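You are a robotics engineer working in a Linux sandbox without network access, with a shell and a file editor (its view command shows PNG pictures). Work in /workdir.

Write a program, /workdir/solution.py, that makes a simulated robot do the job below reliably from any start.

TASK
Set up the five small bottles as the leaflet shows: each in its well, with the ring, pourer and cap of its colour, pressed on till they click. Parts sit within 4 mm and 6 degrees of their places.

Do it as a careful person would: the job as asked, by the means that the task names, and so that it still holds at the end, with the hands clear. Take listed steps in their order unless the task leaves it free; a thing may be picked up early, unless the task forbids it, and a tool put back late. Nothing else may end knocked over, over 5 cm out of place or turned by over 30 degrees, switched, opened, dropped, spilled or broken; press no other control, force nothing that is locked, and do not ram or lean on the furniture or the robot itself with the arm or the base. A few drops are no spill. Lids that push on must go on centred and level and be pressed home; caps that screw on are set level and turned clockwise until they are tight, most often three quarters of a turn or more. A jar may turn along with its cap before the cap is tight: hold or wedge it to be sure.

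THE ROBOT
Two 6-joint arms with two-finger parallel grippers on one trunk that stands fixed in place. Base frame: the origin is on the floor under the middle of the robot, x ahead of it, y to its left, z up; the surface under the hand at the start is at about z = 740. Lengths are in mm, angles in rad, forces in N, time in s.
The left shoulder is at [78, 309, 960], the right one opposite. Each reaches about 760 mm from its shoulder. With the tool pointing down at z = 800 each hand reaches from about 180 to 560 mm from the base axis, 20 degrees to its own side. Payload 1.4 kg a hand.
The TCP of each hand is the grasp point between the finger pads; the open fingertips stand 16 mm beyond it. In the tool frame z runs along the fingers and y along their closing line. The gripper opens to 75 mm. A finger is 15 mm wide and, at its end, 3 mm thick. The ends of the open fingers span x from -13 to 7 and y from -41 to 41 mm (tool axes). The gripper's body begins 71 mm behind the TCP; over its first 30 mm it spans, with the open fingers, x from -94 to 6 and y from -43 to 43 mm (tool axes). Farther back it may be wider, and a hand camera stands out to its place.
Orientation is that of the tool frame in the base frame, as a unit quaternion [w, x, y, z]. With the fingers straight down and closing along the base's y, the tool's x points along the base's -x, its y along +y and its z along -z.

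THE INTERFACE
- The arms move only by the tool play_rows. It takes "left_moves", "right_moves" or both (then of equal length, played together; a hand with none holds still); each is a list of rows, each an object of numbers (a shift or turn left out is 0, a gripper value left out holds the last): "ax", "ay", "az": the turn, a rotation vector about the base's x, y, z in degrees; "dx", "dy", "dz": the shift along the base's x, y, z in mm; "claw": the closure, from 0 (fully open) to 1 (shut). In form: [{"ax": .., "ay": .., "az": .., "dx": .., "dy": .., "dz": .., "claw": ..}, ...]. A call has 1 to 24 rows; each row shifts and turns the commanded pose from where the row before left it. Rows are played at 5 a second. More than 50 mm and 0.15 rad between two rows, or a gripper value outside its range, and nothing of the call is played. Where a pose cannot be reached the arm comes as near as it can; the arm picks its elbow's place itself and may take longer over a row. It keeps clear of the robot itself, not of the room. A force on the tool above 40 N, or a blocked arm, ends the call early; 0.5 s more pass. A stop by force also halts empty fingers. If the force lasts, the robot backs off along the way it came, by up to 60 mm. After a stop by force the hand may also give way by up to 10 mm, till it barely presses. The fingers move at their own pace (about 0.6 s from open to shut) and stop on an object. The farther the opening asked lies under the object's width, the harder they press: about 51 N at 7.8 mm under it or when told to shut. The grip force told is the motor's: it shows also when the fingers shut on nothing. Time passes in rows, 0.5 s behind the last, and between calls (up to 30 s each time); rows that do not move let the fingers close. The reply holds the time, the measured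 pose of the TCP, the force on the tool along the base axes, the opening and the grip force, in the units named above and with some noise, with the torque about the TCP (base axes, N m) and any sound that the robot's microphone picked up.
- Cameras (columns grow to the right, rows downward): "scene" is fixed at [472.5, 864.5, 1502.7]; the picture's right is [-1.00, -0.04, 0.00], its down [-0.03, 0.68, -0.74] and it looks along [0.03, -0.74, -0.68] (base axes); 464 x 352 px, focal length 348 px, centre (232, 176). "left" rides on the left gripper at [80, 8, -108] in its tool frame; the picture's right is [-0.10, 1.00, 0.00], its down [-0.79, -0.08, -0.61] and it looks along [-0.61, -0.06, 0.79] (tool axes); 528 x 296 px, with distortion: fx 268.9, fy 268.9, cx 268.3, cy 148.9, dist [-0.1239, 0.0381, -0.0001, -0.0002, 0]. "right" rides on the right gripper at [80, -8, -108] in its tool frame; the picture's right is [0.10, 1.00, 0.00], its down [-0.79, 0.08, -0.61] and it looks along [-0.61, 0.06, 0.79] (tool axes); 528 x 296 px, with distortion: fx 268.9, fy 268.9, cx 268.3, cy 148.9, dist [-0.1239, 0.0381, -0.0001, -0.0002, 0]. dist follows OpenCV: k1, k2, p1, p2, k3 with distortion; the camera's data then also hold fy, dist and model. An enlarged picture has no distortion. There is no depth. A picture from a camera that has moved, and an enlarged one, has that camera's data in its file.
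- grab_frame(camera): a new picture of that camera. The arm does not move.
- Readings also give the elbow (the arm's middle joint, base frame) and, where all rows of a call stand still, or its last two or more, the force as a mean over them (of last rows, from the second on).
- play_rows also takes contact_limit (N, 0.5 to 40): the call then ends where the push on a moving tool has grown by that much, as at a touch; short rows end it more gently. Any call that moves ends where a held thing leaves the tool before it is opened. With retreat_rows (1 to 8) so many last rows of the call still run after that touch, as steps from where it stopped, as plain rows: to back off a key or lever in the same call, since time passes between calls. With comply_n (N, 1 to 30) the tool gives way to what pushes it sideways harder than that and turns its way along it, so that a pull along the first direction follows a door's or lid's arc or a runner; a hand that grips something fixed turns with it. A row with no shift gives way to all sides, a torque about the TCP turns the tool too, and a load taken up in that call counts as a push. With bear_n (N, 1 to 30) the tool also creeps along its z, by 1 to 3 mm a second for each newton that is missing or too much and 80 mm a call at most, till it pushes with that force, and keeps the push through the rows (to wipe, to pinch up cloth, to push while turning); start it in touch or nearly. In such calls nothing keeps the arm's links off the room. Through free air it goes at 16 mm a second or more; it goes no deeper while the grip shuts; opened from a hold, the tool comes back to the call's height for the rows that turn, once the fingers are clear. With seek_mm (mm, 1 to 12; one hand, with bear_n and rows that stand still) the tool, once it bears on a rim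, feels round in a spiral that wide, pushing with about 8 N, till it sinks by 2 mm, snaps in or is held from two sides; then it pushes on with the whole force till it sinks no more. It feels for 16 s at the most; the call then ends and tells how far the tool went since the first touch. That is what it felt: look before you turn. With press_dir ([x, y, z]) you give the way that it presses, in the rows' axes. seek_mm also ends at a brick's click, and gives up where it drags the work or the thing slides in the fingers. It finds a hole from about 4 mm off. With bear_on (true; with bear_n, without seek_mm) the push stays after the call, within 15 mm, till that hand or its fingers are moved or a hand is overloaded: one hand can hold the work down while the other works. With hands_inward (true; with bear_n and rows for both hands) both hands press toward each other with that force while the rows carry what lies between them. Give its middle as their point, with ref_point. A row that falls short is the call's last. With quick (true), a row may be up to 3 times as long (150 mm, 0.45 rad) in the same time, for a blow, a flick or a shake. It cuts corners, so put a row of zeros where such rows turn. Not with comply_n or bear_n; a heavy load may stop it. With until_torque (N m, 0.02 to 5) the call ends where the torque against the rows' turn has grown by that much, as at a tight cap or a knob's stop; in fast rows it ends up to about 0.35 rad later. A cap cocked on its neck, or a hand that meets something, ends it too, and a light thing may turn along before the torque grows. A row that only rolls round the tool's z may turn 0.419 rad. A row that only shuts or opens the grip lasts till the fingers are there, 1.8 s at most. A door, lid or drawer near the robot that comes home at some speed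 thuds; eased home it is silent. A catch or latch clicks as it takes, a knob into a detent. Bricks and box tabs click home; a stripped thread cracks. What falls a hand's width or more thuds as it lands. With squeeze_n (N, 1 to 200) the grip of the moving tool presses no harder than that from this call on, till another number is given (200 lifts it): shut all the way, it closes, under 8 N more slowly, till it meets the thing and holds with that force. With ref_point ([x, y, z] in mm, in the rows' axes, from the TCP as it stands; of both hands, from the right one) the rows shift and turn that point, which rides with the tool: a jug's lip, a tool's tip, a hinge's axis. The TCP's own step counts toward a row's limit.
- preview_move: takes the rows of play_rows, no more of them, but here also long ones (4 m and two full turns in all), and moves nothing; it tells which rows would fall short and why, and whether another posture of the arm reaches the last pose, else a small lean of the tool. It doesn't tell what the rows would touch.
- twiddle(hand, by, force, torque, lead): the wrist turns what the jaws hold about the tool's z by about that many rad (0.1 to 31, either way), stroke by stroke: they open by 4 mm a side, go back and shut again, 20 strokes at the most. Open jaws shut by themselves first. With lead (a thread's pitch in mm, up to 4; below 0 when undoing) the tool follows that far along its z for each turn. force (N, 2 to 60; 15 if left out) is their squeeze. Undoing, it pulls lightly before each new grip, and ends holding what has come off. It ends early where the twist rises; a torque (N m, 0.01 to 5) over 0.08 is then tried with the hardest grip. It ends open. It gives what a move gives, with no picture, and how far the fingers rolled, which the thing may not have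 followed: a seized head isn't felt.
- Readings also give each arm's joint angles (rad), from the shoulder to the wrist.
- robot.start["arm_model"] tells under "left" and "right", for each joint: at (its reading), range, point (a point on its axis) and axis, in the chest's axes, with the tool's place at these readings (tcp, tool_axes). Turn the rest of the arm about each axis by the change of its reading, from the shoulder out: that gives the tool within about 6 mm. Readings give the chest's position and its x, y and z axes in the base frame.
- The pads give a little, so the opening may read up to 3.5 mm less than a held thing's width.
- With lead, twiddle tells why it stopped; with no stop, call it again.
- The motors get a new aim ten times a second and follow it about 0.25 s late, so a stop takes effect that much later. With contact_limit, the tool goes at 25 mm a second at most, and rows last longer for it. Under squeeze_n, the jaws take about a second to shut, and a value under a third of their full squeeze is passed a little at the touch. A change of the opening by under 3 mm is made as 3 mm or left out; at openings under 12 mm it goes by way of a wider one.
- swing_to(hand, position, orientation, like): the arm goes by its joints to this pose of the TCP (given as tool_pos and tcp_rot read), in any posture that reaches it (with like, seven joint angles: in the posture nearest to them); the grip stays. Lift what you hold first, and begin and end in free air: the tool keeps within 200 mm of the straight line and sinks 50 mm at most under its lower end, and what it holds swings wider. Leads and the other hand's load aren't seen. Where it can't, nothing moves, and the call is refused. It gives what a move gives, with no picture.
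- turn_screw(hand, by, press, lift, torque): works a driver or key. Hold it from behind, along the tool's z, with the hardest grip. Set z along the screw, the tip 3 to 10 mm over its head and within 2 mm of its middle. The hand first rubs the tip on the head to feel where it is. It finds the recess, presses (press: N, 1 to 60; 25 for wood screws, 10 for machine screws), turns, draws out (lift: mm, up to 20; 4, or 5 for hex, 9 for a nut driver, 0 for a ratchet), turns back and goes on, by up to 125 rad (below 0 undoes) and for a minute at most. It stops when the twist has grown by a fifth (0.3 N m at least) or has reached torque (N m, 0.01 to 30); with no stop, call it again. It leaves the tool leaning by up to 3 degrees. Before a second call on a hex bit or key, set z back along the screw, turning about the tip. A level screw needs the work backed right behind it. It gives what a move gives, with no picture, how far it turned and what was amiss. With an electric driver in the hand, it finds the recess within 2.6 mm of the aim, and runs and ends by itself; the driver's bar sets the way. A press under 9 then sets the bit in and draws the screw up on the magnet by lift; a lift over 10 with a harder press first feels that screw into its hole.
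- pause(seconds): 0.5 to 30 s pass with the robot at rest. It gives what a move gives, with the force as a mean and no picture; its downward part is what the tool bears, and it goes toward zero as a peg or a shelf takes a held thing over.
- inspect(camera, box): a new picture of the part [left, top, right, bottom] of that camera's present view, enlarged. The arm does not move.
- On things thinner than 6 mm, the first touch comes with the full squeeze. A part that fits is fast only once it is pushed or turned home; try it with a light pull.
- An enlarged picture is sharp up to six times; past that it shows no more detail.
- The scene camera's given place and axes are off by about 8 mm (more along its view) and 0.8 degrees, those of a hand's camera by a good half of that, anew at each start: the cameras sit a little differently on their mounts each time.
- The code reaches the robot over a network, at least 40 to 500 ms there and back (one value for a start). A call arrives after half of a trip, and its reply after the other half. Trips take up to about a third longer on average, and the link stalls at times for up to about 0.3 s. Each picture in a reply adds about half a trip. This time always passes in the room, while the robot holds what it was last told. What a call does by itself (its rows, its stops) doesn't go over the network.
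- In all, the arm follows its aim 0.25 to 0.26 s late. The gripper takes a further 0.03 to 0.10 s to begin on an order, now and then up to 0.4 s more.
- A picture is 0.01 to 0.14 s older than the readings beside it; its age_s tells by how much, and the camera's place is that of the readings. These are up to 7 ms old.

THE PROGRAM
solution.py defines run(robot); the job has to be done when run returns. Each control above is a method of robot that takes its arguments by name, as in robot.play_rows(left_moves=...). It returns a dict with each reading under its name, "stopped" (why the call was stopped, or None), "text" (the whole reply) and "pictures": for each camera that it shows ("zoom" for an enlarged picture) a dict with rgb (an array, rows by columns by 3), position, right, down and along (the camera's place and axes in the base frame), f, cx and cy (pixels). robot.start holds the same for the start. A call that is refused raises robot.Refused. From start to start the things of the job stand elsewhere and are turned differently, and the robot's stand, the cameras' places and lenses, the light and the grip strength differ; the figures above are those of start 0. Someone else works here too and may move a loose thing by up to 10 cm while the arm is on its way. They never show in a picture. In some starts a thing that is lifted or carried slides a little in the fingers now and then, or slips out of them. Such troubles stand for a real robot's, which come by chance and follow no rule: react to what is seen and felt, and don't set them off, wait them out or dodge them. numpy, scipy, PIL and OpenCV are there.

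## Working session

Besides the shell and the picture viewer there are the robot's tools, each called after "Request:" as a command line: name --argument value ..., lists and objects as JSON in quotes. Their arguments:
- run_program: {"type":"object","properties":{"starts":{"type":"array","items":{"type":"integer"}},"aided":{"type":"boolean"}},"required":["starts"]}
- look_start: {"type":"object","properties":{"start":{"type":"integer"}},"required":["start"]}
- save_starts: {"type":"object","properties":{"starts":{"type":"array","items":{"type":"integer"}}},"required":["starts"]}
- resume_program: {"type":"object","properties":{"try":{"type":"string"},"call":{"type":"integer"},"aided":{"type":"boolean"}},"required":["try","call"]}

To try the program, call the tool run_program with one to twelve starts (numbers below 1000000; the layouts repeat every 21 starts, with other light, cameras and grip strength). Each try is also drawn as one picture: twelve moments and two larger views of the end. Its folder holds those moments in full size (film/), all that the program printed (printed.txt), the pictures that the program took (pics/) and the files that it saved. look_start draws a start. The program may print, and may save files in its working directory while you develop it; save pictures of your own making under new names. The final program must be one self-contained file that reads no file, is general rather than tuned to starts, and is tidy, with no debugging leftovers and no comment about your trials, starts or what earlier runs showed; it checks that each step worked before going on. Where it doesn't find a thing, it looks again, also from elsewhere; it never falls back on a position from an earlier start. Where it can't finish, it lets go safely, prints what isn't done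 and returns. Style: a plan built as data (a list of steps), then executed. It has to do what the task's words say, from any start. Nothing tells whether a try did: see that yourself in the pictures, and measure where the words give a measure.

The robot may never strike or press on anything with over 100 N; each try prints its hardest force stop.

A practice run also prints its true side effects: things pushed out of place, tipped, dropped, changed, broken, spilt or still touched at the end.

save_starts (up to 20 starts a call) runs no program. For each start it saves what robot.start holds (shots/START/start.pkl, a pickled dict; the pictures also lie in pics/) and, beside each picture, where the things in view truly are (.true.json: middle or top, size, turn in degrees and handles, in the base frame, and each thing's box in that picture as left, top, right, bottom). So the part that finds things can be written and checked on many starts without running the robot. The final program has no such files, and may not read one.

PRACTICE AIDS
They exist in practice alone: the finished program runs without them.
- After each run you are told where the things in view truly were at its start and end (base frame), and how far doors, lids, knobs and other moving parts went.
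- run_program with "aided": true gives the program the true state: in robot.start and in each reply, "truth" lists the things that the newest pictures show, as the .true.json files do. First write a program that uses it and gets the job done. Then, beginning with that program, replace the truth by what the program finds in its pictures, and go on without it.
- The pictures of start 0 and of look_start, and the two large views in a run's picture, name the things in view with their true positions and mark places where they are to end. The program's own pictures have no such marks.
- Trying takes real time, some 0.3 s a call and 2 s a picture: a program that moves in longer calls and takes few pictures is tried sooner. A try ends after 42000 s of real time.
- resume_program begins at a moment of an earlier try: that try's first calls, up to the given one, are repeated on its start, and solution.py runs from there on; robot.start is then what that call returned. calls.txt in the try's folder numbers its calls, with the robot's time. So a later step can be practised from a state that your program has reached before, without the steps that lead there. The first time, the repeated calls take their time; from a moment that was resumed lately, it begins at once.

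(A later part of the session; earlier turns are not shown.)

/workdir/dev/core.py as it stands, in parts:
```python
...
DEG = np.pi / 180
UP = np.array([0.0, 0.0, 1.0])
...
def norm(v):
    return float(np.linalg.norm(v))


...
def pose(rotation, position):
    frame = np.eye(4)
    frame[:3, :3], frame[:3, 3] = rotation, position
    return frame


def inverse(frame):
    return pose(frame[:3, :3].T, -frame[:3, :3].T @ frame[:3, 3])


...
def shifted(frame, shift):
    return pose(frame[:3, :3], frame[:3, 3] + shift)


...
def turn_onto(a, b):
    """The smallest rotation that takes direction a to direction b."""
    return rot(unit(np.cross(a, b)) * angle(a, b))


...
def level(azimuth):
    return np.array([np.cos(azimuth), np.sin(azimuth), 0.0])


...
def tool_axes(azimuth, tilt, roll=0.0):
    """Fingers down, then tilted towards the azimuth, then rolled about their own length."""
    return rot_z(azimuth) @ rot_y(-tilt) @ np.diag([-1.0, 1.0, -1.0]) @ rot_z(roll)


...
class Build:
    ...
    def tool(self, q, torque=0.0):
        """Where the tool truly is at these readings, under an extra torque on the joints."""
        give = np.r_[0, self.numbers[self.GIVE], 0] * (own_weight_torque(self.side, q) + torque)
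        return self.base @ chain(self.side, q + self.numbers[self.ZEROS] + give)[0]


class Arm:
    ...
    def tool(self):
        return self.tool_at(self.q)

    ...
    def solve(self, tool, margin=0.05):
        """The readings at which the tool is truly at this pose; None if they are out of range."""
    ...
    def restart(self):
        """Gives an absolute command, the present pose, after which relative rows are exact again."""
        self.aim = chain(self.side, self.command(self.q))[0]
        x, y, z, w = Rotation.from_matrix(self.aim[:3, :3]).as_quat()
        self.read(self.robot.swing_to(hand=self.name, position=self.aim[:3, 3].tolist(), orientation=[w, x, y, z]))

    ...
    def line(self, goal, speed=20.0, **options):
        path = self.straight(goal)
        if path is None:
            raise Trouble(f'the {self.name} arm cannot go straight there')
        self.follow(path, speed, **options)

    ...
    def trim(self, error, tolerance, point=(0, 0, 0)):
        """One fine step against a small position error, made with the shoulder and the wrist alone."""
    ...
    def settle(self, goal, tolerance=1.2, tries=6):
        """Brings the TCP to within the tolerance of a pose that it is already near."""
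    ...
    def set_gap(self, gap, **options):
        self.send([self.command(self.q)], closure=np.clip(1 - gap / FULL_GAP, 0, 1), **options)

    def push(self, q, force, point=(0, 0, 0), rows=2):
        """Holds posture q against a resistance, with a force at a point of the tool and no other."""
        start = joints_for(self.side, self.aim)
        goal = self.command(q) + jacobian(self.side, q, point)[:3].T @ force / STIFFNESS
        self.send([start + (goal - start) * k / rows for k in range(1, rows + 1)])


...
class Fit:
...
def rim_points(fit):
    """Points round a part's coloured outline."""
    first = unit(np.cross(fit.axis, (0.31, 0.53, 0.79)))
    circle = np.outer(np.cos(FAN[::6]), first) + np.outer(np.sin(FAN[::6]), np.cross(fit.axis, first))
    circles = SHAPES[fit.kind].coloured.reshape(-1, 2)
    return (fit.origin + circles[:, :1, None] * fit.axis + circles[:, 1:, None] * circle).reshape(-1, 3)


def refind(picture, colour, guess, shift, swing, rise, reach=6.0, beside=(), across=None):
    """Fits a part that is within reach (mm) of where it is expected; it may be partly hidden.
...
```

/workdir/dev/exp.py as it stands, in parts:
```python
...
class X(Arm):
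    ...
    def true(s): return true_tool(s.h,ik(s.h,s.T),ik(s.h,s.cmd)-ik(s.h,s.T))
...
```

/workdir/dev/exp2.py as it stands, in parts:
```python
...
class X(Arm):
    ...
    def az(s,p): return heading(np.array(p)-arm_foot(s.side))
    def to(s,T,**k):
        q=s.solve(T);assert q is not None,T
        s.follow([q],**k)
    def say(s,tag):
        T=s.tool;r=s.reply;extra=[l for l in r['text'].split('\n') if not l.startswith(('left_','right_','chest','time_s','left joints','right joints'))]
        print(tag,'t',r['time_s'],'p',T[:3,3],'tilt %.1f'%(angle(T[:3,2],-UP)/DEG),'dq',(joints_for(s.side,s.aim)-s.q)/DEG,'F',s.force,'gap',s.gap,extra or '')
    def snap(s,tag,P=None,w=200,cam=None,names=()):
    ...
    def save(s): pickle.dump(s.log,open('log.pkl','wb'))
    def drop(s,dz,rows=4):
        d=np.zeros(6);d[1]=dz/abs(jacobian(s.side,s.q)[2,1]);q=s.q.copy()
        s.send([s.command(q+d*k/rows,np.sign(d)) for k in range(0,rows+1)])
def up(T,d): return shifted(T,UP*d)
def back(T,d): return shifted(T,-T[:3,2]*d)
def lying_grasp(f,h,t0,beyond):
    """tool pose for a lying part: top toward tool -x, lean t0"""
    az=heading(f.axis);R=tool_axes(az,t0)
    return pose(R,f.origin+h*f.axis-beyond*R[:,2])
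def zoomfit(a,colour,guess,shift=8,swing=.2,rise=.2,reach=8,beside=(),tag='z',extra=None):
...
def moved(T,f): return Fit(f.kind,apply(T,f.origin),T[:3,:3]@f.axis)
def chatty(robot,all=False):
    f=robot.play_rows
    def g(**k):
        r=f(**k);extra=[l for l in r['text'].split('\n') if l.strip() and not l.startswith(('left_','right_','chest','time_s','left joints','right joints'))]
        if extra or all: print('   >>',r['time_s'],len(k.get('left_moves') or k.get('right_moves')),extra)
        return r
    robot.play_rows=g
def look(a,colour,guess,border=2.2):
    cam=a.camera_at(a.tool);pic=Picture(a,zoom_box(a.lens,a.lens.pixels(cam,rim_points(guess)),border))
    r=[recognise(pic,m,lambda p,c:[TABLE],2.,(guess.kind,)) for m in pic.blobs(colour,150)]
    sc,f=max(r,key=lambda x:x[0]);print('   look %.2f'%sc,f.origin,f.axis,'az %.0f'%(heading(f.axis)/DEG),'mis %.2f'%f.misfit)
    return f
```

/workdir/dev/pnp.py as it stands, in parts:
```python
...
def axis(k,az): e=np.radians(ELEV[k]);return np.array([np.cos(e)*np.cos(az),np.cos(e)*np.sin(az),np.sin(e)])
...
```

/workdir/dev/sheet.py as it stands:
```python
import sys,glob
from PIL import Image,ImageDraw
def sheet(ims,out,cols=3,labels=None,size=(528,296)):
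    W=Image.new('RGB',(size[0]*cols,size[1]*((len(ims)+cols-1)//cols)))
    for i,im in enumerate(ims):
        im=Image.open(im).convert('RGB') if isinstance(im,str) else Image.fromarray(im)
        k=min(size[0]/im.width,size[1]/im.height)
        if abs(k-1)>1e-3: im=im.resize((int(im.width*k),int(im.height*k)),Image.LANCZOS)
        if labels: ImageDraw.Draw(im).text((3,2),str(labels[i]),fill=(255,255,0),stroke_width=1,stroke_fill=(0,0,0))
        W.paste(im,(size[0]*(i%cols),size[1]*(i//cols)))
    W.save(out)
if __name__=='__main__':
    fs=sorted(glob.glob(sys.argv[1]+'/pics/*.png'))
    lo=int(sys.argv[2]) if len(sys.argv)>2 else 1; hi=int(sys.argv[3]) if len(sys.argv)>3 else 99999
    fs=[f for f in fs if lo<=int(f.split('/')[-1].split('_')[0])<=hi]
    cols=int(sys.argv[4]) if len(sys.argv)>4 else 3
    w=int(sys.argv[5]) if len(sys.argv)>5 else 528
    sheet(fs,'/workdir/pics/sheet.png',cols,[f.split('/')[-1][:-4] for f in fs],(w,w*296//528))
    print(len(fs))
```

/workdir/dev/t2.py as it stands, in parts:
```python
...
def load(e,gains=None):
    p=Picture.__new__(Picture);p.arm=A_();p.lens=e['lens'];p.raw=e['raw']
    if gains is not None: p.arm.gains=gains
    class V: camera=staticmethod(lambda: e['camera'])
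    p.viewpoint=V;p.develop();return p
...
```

```bash
cd /workdir
cat > solution.py <<'EOF'
import sys;sys.path.insert(0,'/workdir/dev')
from exp2 import *
def run(robot):
    chatty(robot)
    L=X(robot,'left')
    try: L.restart();go(L)
    finally: L.save()
def go(L):
    W=np.array([562,13,745.5]);a=L.az(W);N=['cordial','green pourer','green dust']
    L.line(up(back(L.tool,10),10)) if L.solve(up(back(L.tool,10),10)) is not None else 0
    L.to(pose(tool_axes(a,35*DEG),[470,70,980]))
    f=Fit('cap',np.array([324,78,749.]),level(32*DEG));t0=-20*DEG
    G=lying_grasp(f,20,t0,9);L.to(up(G,90));L.set_gap(60);L.line(up(G,45));f=look(L,'green',f,3);L.set_gap(32)
    f.origin[2]=749.3;G=lying_grasp(f,20,t0,10)
    L.line(up(G,12));L.settle(up(G,12));L.line(G,speed=6);L.say('at');L.snap('at',L.tool[:3,3],160,names=N)
    L.set_gap(0);L.say('closed')
    g,_=zoomfit(L,'green',f,3,.2,.2,4,tag='closed')
    inh=moved(inverse(L.tool),g or f);print(inh.origin,inh.axis.round(4))
    L.line(up(L.tool,90));L.to(pose(tool_axes(a,60*DEG),[450,70,1000]));L.say('lifted')
    tilt=np.arctan2(-inh.axis[0],-inh.axis[2]);Rm=tool_axes(a,tilt);Rm=turn_onto(Rm@inh.axis,UP)@Rm
    P=pose(Rm,np.r_[W[:2],899.5+41+6]-Rm@inh.origin);print('tilt',tilt/DEG)
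    L.to(up(P,25));L.line(P);L.settle(P);L.say('above')
    for i in range(6):
        po=Fit('pourer',np.r_[W[:2],899.5],UP);pr=moved(L.tool,inh)
        r,pic=zoomfit(L,'green',po,3,.02,.02,4,beside=[pr],extra=rim_points(pr)[:36])
        g=refind(pic,'green',pr,1,.02,.02,2,[r]);print('   held',pr.origin,g.origin-pr.origin,g.misfit)
        e=r.origin+UP*(41+6)-pr.origin;print('   e',e)
        L.snap('s',W+[0,0,200],78,cam='scene',names=N)
        if norm(e[:2])<.6: break
        L.trim(e*[1,1,.3],1.)
    for i in range(4): L.drop(4);L.say('drop');L.snap('k',L.tool[:3,3]-15*UP,300,names=N[2:])
    L.line(up(L.tool,-20),speed=4,learn=False);L.say('down');L.snap('k',L.tool[:3,3]-15*UP,300,names=N[2:])
    for F in [2,4,6,8,10,12]:
        L.push(L.q,-F*UP,inh.origin);L.say('push%d'%F)
        if 'heard' in L.reply['text']: break
    L.snap('k',L.tool[:3,3]-15*UP,300,names=N)
    L.push(L.q,0*UP);L.say('relax');L.set_gap(45);L.line(up(back(L.tool,40),10));L.snap('m',W+[0,0,180],78,cam='scene',names=N);L.snap('k',W+[0,0,180],300)
EOF
```

```text
(no output)
```

Request:
resume_program --try "runs/027_start0" --call 163 --aided true

```text
start 0: the program ran to its end; ended at 248 s after 57 calls; force stops 0; side effects: none; picture: runs/028_start0/film.png
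truly, at the start (base frame, mm): small vodka bottle middle [493.0, -267.0, 817.0], turned 54.0 degrees; orange neck ring middle [729.0, 266.0, 748.0], turned 53.0 degrees; small schnapps bottle middle [478.0, 210.0, 817.0], turned 88.0 degrees; red neck ring middle [790.0, 394.0, 748.0], turned -34.0 degrees; small puree bottle middle [563.0, -225.0, 817.0], turned 180.0 degrees; purple neck ring middle [382.0, 52.0, 748.0], turned -104.0 degrees; small cordial bottle middle [584.0, 357.0, 817.0], turned 92.0 degrees; green neck ring middle [443.0, 374.0, 748.0], turned -179.0 degrees; small syrup bottle middle [551.0, 459.0, 817.0], turned -14.0 degrees; blue neck ring middle [436.0, 114.0, 748.0], turned -150.0 degrees; orange pourer middle [269.0, -133.0, 752.0], turned 102.0 degrees; orange dust cap middle [728.0, 338.0, 749.0], turned 66.0 degrees; red pourer middle [337.0, -302.0, 753.0], turned 111.0 degrees; red dust cap middle [490.0, 65.0, 749.0], turned 176.0 degrees; purple pourer middle [499.0, -152.0, 753.0], turned -172.0 degrees; purple dust cap middle [452.0, 491.0, 749.0], turned 74.0 degrees
truly, at the end (base frame, mm): orange neck ring middle [729.0, 266.0, 748.0], turned 53.0 degrees; small schnapps bottle middle [478.0, 210.0, 817.0], turned 88.0 degrees; red neck ring middle [790.0, 394.0, 748.0], turned -34.0 degrees; small puree bottle middle [563.0, -225.0, 817.0], turned 180.0 degrees; purple neck ring middle [382.0, 52.0, 748.0], turned -104.0 degrees; small cordial bottle middle [562.0, 13.0, 823.0], turned 55.0 degrees; green neck ring middle [562.0, 12.0, 880.0], turned 137.0 degrees; small syrup bottle middle [571.0, 452.0, 817.0], turned -6.0 degrees; blue neck ring middle [436.0, 114.0, 748.0], turned -150.0 degrees; orange pourer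 middle [269.0, -133.0, 752.0], turned 102.0 degrees; orange dust cap middle [728.0, 338.0, 749.0], turned 66.0 degrees; red pourer middle [337.0, -302.0, 753.0], turned 111.0 degrees; purple pourer middle [499.0, -152.0, 753.0], turned -172.0 degrees; purple dust cap middle [452.0, 491.0, 749.0], turned 74.0 degrees; green pourer middle [562.0, 13.0, 911.0], turned 49.0 degrees; green dust cap middle [562.0, 13.0, 933.0], turned 158.0 degrees
d [0.69 0.42 0.15]
   held [563.71  14.06 947.55] [ 0.35 -0.35 -0.67] 0.23095680024722856
   e [-0.02  0.36 -0.36]
   truth s small cordial bottle [562.0, 13.0, 823.0] tilt 0 [746.0, 900.0]
   truth s green pourer [562.0, 13.0, 911.0] tilt 0 [880.0, 941.0]
   truth s green dust cap [562.0, 12.0, 962.0] tilt 2 [946.0, 978.0]
drop t 230.8 p [556.86  17.04 965.65] tilt 69.6 dq [ 0.01  0.71 -0.07  0.08  0.03  0.11] F [-0.8  1.   0.1] gap 17.1 
   truth k green dust cap [562.0, 12.0, 959.0] tilt 3 [943.0, 975.0]
drop t 232.4 p [556.72  16.77 961.02] tilt 69.1 dq [-0.03  0.8  -0.15 -0.02 -0.02  0.03] F [-1.1  0.9  0.2] gap 17.1 
   truth k green dust cap [562.0, 12.0, 954.0] tilt 3 [938.0, 970.0]
drop t 234.1 p [556.46  16.29 954.61] tilt 68.4 dq [-0.04  0.6  -0.07 -0.15  0.02  0.01] F [-0.5  0.3 -0.2] gap 17.1 
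   truth k green dust cap [562.0, 12.0, 947.0] tilt 4 [931.0, 963.0]
drop t 235.8 p [556.83  16.1  950.11] tilt 68.1 dq [ 0.01  0.74 -0.15  0.2  -0.02  0.01] F [-0.5  0.8  0.1] gap 17.1 
   truth k green dust cap [562.0, 12.0, 943.0] tilt 4 [926.0, 959.0]
down t 238.0 p [560.58  12.93 940.34] tilt 69.6 dq [-0.09  1.12  1.3  -0.17 -0.02  0.02] F [-0.4 -0.1  1.6] gap 17.1 
   truth k green dust cap [567.0, 10.0, 934.0] tilt 3 [918.0, 950.0]
push2 t 239.1 p [560.17  12.41 940.43] tilt 69.7 dq [-0.06  0.74  0.38  2.53  0.01  0.01] F [1.3 1.  1.8] gap 17.1 
push4 t 240.1 p [560.08  12.95 939.28] tilt 69.4 dq [0.04 1.46 1.17 4.52 0.04 0.03] F [-1.5  1.6  4.2] gap 17.1 
push6 t 241.0 p [559.95  13.65 938.28] tilt 69.2 dq [0.07 2.31 1.66 7.1  0.13 0.04] F [-0.7  0.5  6.5] gap 17.1 
push8 t 242.0 p [559.5   13.73 937.76] tilt 69.1 dq [-0.02  3.17  2.26  9.53  0.1   0.13] F [0.  0.  8.7] gap 17.1 
push10 t 243.0 p [558.79  13.74 936.27] tilt 68.8 dq [-0.01  3.9   2.93 11.72  0.18  0.04] F [-0.3 -0.1  9.3] gap 17.1 
push12 t 243.9 p [558.63  14.26 934.86] tilt 68.4 dq [ 0.01  4.67  3.65 13.95  0.06  0.08] F [-1.5  0.5 11.5] gap 17.1 
   truth k small cordial bottle [564.0, 12.0, 823.0] tilt 1 [746.0, 901.0]
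   truth k green pourer [565.0, 11.0, 911.0] tilt 1 [880.0, 942.0]
   truth k green dust cap [566.0, 10.0, 933.0] tilt 3 [917.0, 949.0]
relax t 245.4 p [561.    13.59 940.83] tilt 69.7 dq [ 0.13  0.12 -0.16  1.05  0.14 -0.26] F [-1.9  1.9  0.2] gap 17.1 
   truth m small cordial bottle [562.0, 13.0, 823.0] tilt 0 [746.0, 900.0]
   truth m green pourer [562.0, 13.0, 911.0] tilt 0 [880.0, 941.0]
   truth m green dust cap [562.0, 13.0, 933.0] tilt 0 [918.0, 949.0]
```

```bash
cd /workdir && head -42 runs/028_start0/printed.txt | cut -c1-200; python3 dev/sheet.py runs/028_start0 200 299 4 400; tail -8 runs/028_start0/calls.txt | tr '\n' ';'
```

```text
   look 0.93 [322.4   77.52 751.  ] [ 0.84  0.53 -0.04] az 32 mis 0.04
at t 212.9 p [341.61  90.2  759.06] tilt 20.3 dq [-0.01  0.79 -0.22 -1.32 -0.04  0.04] F [-2.4  1.9  2.6] gap 31.9 
   truth at small cordial bottle [562.0, 13.0, 823.0] tilt 0 [746.0, 900.0]
   truth at green pourer [562.0, 13.0, 911.0] tilt 0 [880.0, 941.0]
   truth at green dust cap [337.0, 86.0, 749.0] tilt 92 [739.0, 759.0]
closed t 214.3 p [341.71  90.17 759.38] tilt 20.4 dq [ 0.05 -0.02 -0.14 -0.06  0.06  0.02] F [-1.   0.3  0.3] gap 17.1 
   fit closed cap [321.93  79.11 751.49] axis [0.86 0.52 0.  ] mis 0.28 cov 48 sd [0.11 0.08 0.43]
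[18.47  1.2  15.27] [-0.94 -0.02 -0.35]
lifted t 220.4 p [449.26  69.85 997.59] tilt 59.6 dq [ 0.34 -0.91  0.53 -0.85  0.64 -0.47] F [ 1.8 -1.1  1. ] gap 17.1 
tilt 69.43228444267062
above t 224.9 p [554.28  15.44 969.07] tilt 69.6 dq [-0.05 -0.08 -0.14 -0.75  0.56  0.  ] F [ 0.5 -0.3  0.8] gap 17.1 
   fit z pourer [563.24  12.87 900.18] axis [0.01 0.01 1.  ] mis 0.36 cov 68 sd [0.71 0.42 0.15]
   held [561.47  12.16 946.42] [-0.34  0.63 -0.41] 0.1463316350302827
   e [1.77 0.71 0.77]
   truth s small cordial bottle [562.0, 13.0, 823.0] tilt 0 [746.0, 900.0]
   truth s green pourer [562.0, 13.0, 911.0] tilt 0 [880.0, 941.0]
   truth s green dust cap [561.0, 13.0, 962.0] tilt 3 [946.0, 978.0]
   fit z pourer [562.67  13.47 899.33] axis [0.03 0.01 1.  ] mis 0.34 cov 71 sd [0.69 0.42 0.14]
   held [563.05  12.6  946.75] [-0.26  0.3  -0.4 ] 0.2197981282445767
   e [-0.38  0.87 -0.42]
   truth s small cordial bottle [562.0, 13.0, 823.0] tilt 0 [746.0, 900.0]
   truth s green pourer [562.0, 13.0, 911.0] tilt 0 [880.0, 941.0]
   truth s green dust cap [562.0, 12.0, 962.0] tilt 2 [947.0, 978.0]
   fit z pourer [563.76  14.32 900.36] axis [ 0.03 -0.    1.  ] mis 0.32 cov 78 sd [0.68 0.41 0.14]
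   held [562.79  14.33 946.45] [-0.1   0.08 -0.35] 0.18310031844072713
   e [ 0.97 -0.02  0.91]
   truth s small cordial bottle [562.0, 13.0, 823.0] tilt 0 [746.0, 900.0]
   truth s green pourer [562.0, 13.0, 911.0] tilt 0 [880.0, 941.0]
   truth s green dust cap [561.0, 13.0, 961.0] tilt 3 [945.0, 977.0]
   fit z pourer [563.48  14.9  899.44] axis [0. 0. 1.] mis 0.32 cov 63 sd [0.65 0.4  0.15]
   held [565.72  13.4  949.11] [-0.81  0.01 -0.05] 0.10078126947905146
   e [-2.24  1.5  -2.66]
   truth s small cordial bottle [562.0, 13.0, 823.0] tilt 0 [746.0, 900.0]
   truth s green pourer [562.0, 13.0, 911.0] tilt 0 [880.0, 941.0]
   truth s green dust cap [563.0, 12.0, 965.0] tilt 2 [949.0, 981.0]
   fit z pourer [563.68  14.42 900.19] axis [0.03 0.   1.  ] mis 0.35 cov 75 sd [0.69 0.42 0.15]
   held [563.71  14.06 947.55] [ 0.35 -0.35 -0.67] 0.23095680024722856
   e [-0.02  0.36 -0.36]
   truth s small cordial bottle [562.0, 13.0, 823.0] tilt 0 [746.0, 900.0]
   truth s green pourer [562.0, 13.0, 911.0] tilt 0 [880.0, 941.0]
   truth s green dust cap [562.0, 12.0, 962.0] tilt 2 [946.0, 978.0]
drop t 230.8 p [556.86  17.04 965.65] tilt 69.6 dq [ 0.01  0.71 -0.07  0.08  0.03  0.11] F [-0.8  1.   0.1] gap 17.1 
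21
213 243.0 s play_rows;214 243.9 s play_rows;215 244.0 s inspect;216 245.4 s play_rows;217 246.7 s play_rows;218 248.2 s play_rows;219 248.3 s inspect;220 248.4 s inspect;
```

View /workdir/pics/sheet.png

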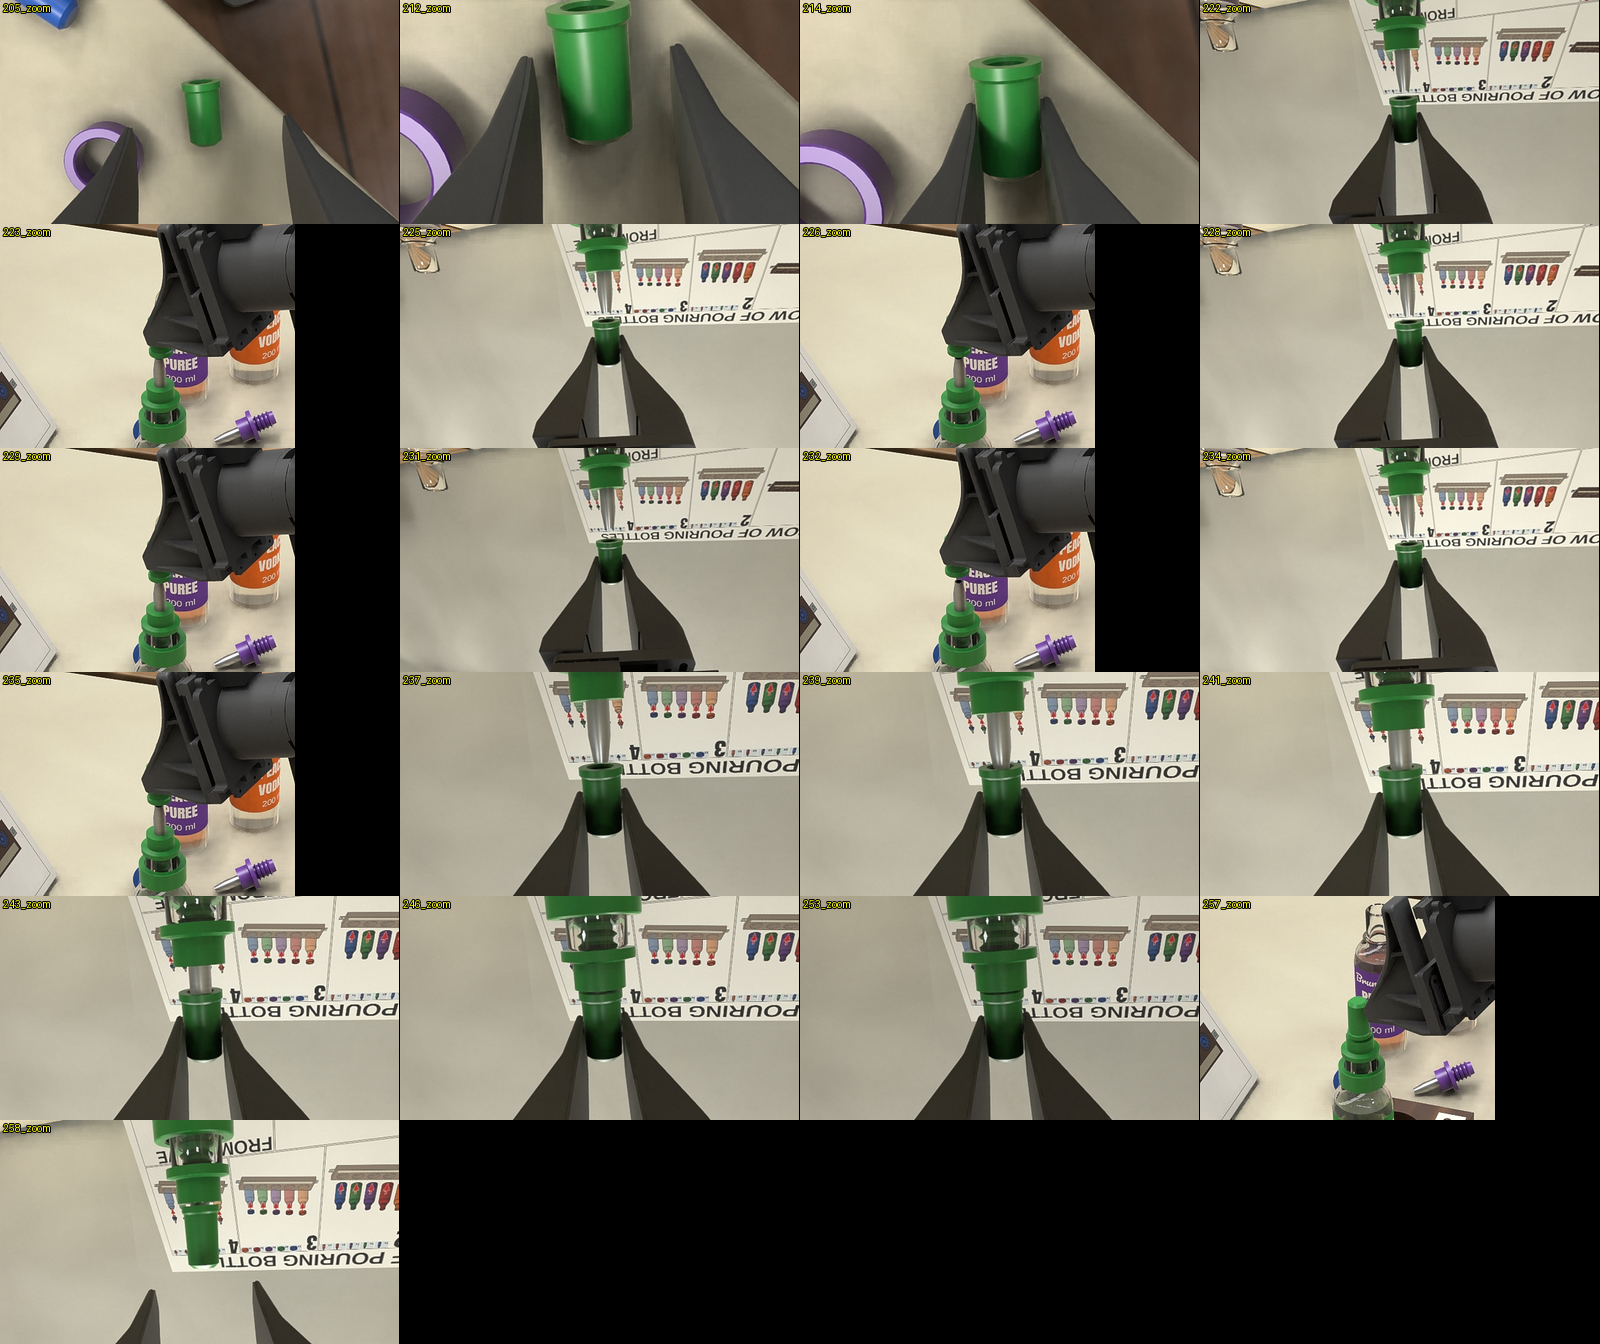

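```bash
cd /workdir
cat > solution.py <<'EOF'
import sys;sys.path.insert(0,'/workdir/dev')
from exp2 import *
def run(robot):
    chatty(robot)
    L=X(robot,'left')
    try: L.restart();go(L)
    finally: L.save()
def go(L):
    W=np.array([562,13,745.5]);a=L.az(W);N=['cordial','green pourer','green dust','green neck']
    L.set_gap(70);L.line(pose(tool_axes(a,72*DEG),np.r_[W[:2],908]-40*level(a)));L.snap('k',W+[0,0,128],130);L.snap('k',W+[0,0,165],130)
    L.line(pose(tool_axes(a,72*DEG),np.r_[W[:2],955]-40*level(a)));L.snap('k',W+[0,0,165],130)
    for tilt in range(20,60):
        Rm=tool_axes(a,tilt*DEG);G=pose(Rm,np.r_[W[:2],918+12]-3*level(a)-Rm@[7,0,15])
        if L.solve(up(G,10)) is not None: break
    print('tilt',tilt)
    L.line(shifted(G,-25*level(a)));L.set_gap(36);L.line(G,speed=6);L.say('at');L.snap('k',W+[0,0,185],200)
    L.set_gap(0);L.say('closed');L.snap('k',W+[0,0,185],200,names=N)
    for F in range(6,38,2):
        L.push(L.q,-F*UP,(2,0,12));L.say('push%d'%F)
        if 'heard' in L.reply['text']: break
    L.snap('k',W+[0,0,185],200,names=N)
    L.push(L.q,0*UP);L.say('relax');L.set_gap(60);L.line(shifted(G,-30*level(a)));L.snap('m',W+[0,0,170],78,cam='scene',names=N)
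    L.line(pose(tool_axes(a,72*DEG),np.r_[W[:2],955]-40*level(a)));L.snap('k',W+[0,0,165],130)
EOF
```

```text
(no output)
```

Request:
resume_program --try "runs/028_start0" --call 218 --aided true

```text
start 0: the program ran to its end; ended at 284 s after 28 calls; force stops 0; side effects: none; picture: runs/029_start0/film.png
truly, at the start (base frame, mm): small vodka bottle middle [493.0, -267.0, 817.0], turned 54.0 degrees; orange neck ring middle [729.0, 266.0, 748.0], turned 53.0 degrees; small schnapps bottle middle [478.0, 210.0, 817.0], turned 88.0 degrees; red neck ring middle [790.0, 394.0, 748.0], turned -34.0 degrees; small puree bottle middle [563.0, -225.0, 817.0], turned 180.0 degrees; purple neck ring middle [382.0, 52.0, 748.0], turned -104.0 degrees; small cordial bottle middle [584.0, 357.0, 817.0], turned 92.0 degrees; green neck ring middle [443.0, 374.0, 748.0], turned -179.0 degrees; small syrup bottle middle [551.0, 459.0, 817.0], turned -14.0 degrees; blue neck ring middle [436.0, 114.0, 748.0], turned -150.0 degrees; orange pourer middle [269.0, -133.0, 752.0], turned 102.0 degrees; orange dust cap middle [728.0, 338.0, 749.0], turned 66.0 degrees; red pourer middle [337.0, -302.0, 753.0], turned 111.0 degrees; red dust cap middle [490.0, 65.0, 749.0], turned 176.0 degrees; purple pourer middle [499.0, -152.0, 753.0], turned -172.0 degrees; purple dust cap middle [452.0, 491.0, 749.0], turned 74.0 degrees
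truly, at the end (base frame, mm): small vodka bottle middle [493.0, -267.0, 817.0], turned 54.0 degrees; orange neck ring middle [729.0, 266.0, 748.0], turned 53.0 degrees; small schnapps bottle middle [478.0, 210.0, 817.0], turned 88.0 degrees; red neck ring middle [790.0, 394.0, 748.0], turned -34.0 degrees; small puree bottle middle [563.0, -225.0, 817.0], turned 180.0 degrees; purple neck ring middle [382.0, 52.0, 748.0], turned -104.0 degrees; small cordial bottle middle [562.0, 13.0, 823.0], turned 56.0 degrees; green neck ring middle [562.0, 12.0, 880.0], turned 137.0 degrees; small syrup bottle middle [571.0, 452.0, 817.0], turned -6.0 degrees; blue neck ring middle [436.0, 114.0, 748.0], turned -150.0 degrees; orange pourer middle [269.0, -133.0, 752.0], turned 102.0 degrees; orange dust cap middle [728.0, 338.0, 749.0], turned 66.0 degrees; purple pourer middle [499.0, -152.0, 753.0], turned -172.0 degrees; purple dust cap middle [452.0, 491.0, 749.0], turned 74.0 degrees; green pourer middle [562.0, 13.0, 911.0], turned 49.0 degrees; green dust cap middle [562.0, 13.0, 932.0], turned 158.0 degrees
tilt 34
at t 264.3 p [557.54  14.29 944.68] tilt 33.9 dq [-0.06  0.63 -0.12  0.31 -0.21  0.3 ] F [-6.4  3.2 -1.7] gap 36.0 
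closed t 265.7 p [558.03  14.38 944.8 ] tilt 34.0 dq [-0.01 -0.07  0.04  0.05 -0.12  0.04] F [ 1.5 -0.8  0. ] gap 16.8 
   truth k small cordial bottle [562.0, 13.0, 823.0] tilt 0 [746.0, 900.0]
   truth k green pourer [562.0, 13.0, 911.0] tilt 0 [880.0, 941.0]
   truth k green neck ring [562.0, 12.0, 880.0] tilt 0 [872.0, 888.0]
push6 t 266.8 p [557.45  16.05 942.74] tilt 33.9 dq [ 0.11  3.04 -0.29  4.1   0.14  0.05] F [-0.6  1.3  6.4] gap 16.8 
push8 t 267.8 p [557.74  17.28 941.94] tilt 34.0 dq [ 0.1   3.5   1.05  4.78  0.11 -0.04] F [-1.   0.5  8.1] gap 16.8 
push10 t 268.8 p [557.4   17.07 941.66] tilt 34.0 dq [-0.05  4.19  1.85  5.67  0.18 -0.04] F [ 0.9 -1.  10.4] gap 16.8 
push12 t 269.7 p [556.87  17.36 940.75] tilt 33.8 dq [-0.02  4.66  2.92  6.23  0.22  0.03] F [-3.6  0.9  9.8] gap 16.8 
push14 t 270.8 p [555.98  17.55 939.9 ] tilt 33.7 dq [-0.02  5.71  2.91  7.52  0.34 -0.04] F [-3.6  1.6 13.1] gap 16.8 
push16 t 271.8 p [555.57  17.   939.49] tilt 33.6 dq [-0.11  6.11  4.19  8.12  0.21 -0.07] F [ 0.3 -0.6 17.5] gap 16.8 
push18 t 272.7 p [555.17  16.63 938.92] tilt 33.5 dq [-0.08  7.    4.43  9.28  0.28 -0.05] F [-0.1  0.4 18. ] gap 16.8 
   >> 273.7 2 ['heard: snap']
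push20 t 273.7 p [554.68  17.4  937.41] tilt 33.1 dq [ 0.04  7.49  5.39  9.76  0.38 -0.05] F [-3.2  2.1 17.8] gap 16.8 ['heard: snap']
   truth k small cordial bottle [562.0, 13.0, 823.0] tilt 0 [746.0, 900.0]
   truth k green pourer [562.0, 13.0, 911.0] tilt 0 [880.0, 941.0]
   truth k green neck ring [562.0, 12.0, 880.0] tilt 0 [872.0, 888.0]
relax t 275.1 p [557.57  15.27 942.63] tilt 34.4 dq [ 0.02  0.49 -0.32  1.1   0.2  -0.1 ] F [-6.3  4.  -0.5] gap 16.8 
   truth m small cordial bottle [562.0, 13.0, 823.0] tilt 0 [746.0, 900.0]
   truth m green pourer [562.0, 13.0, 911.0] tilt 0 [880.0, 941.0]
   truth m green neck ring [562.0, 12.0, 880.0] tilt 0 [872.0, 888.0]
```

```bash
cd /workdir && python3 dev/sheet.py runs/029_start0 240 399 3
```

```text
8
```

View /workdir/pics/sheet.png

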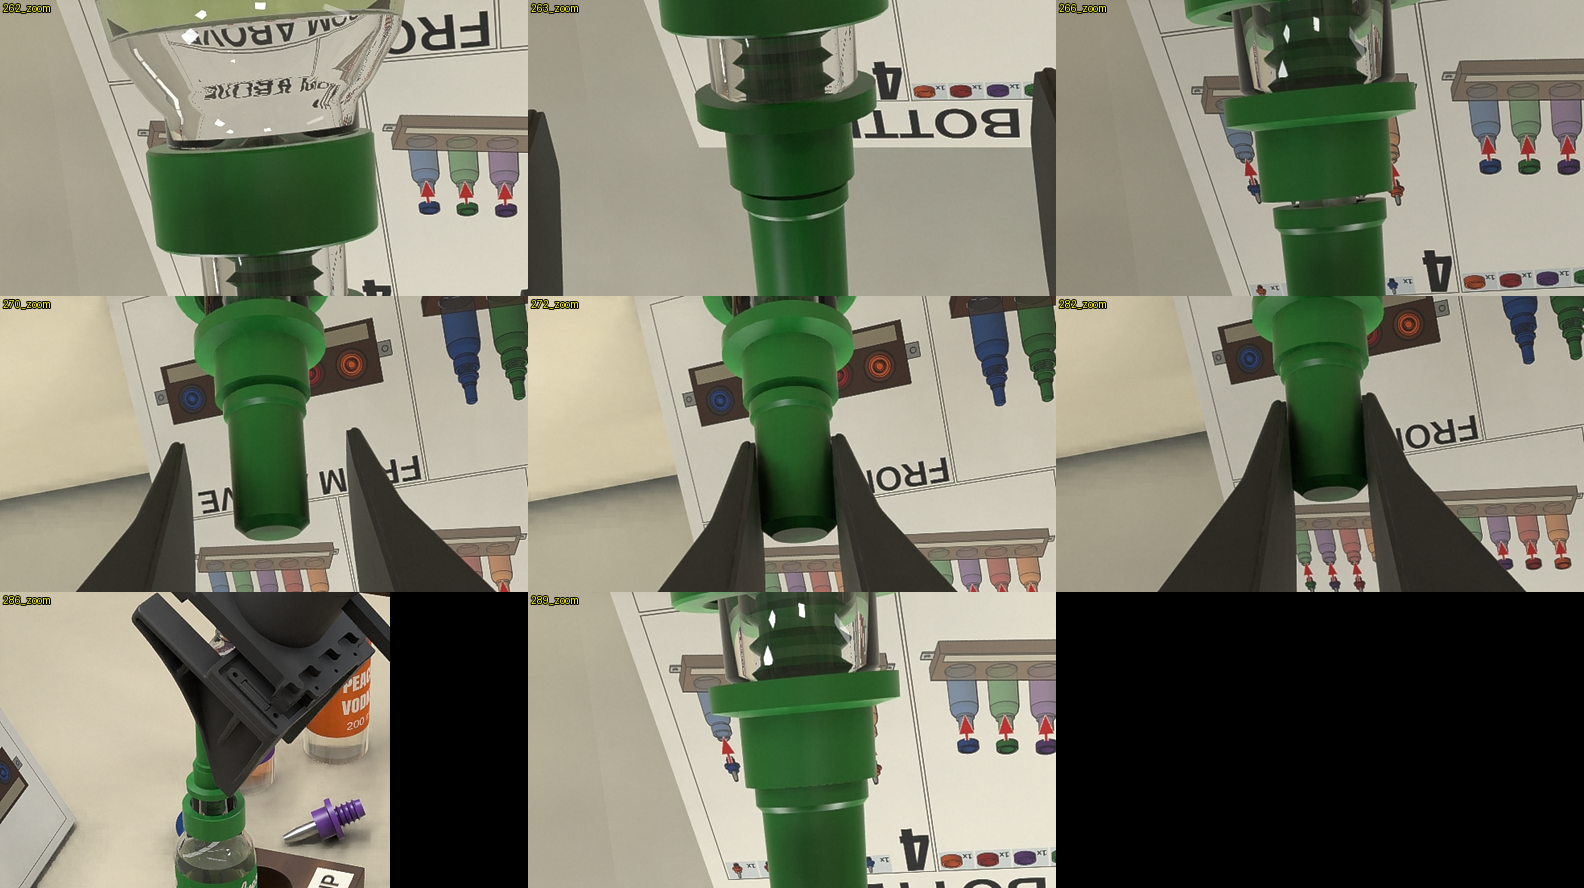

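```bash
cd /workdir && python3 -c "
from PIL import Image
im=Image.open('runs/029_start0/pics/262_zoom.png').crop((130,80,400,200)).resize((1350,600),Image.LANCZOS);im.save('pics/sheet.png')"
```

```text
(no output)
```

View /workdir/pics/sheet.png

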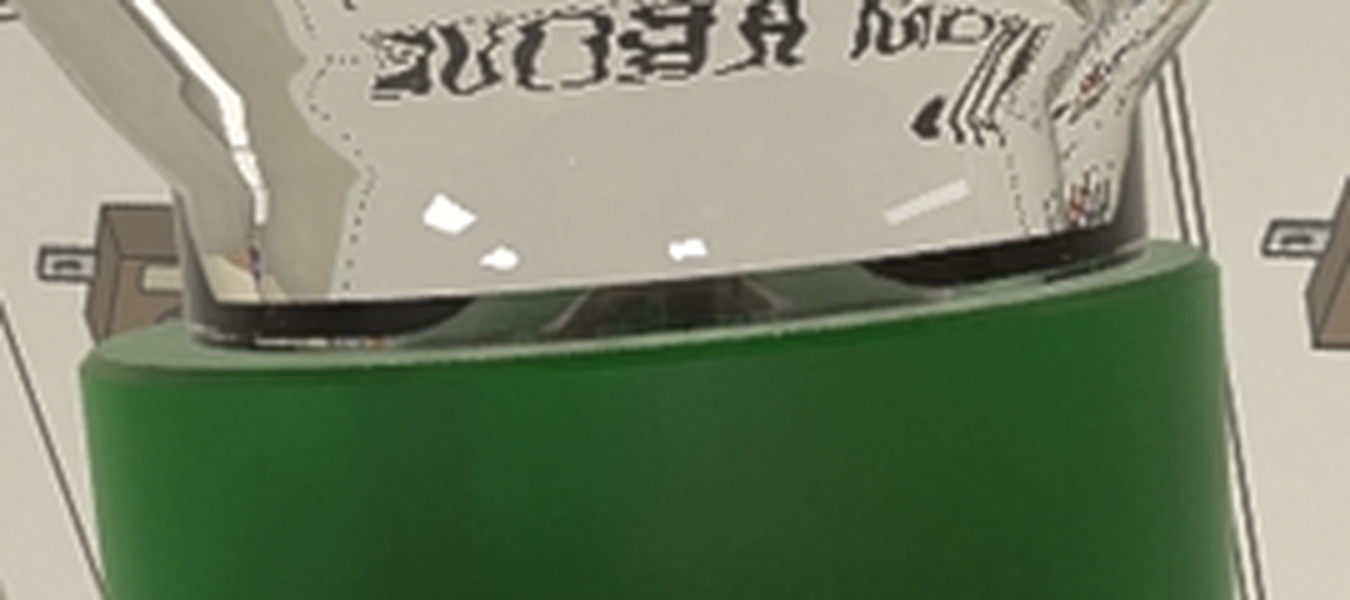

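```bash
cd /workdir && cat > /tmp/d.py <<'EOF'
import json,glob,numpy as np,cv2
im=np.full((900,1400,3),255,np.uint8)
P=lambda x,y:(int(700-y),int(900-x))
for s in (1,-1):
    for r in (300,500,690): cv2.circle(im,P(60,300*s),r,(200,200,200),1)
odd=[]
for s in range(20):
    T={}
    for f in glob.glob(f'shots/{s}/pics/*.true.json'):
        d=json.load(open(f));d=d if isinstance(d,list) else d.get('things',d)
        for t in d: T[t['name']]=t
    for n,t in T.items():
        c=t['centre'];k=n.split()[-1];col={'bottle':(0,0,0),'ring':(0,160,0),'pourer':(255,0,0),'cap':(0,0,255)}[k]
        cv2.circle(im,P(*c[:2]),6 if k=='bottle' else 4,col,-1);cv2.putText(im,str(s),P(c[0],c[1]-6),0,.3,col)
        if abs(c[2]-{'bottle':817,'ring':748,'pourer':753,'cap':749}[k])>1.5: odd.append((s,n,c,t['tilt']))
print(odd);print(t)
cv2.imwrite('pics/sheet.png',im[:750])
EOF
python3 /tmp/d.py
```

```text
[(10, 'purple pourer', [511.0, 289.0, 776.0], 0), (14, 'orange pourer', [502.0, 95.0, 776.0], 0)]
{'name': 'purple dust cap', 'centre': [240.0, -41.0, 749.0], 'size': [19.0, 19.0, 31.0], 'yaw': -117.0, 'tilt': 92, 'foot_top_z': [739.0, 759.0], 'box': [170, 2, 200, 26]}
```

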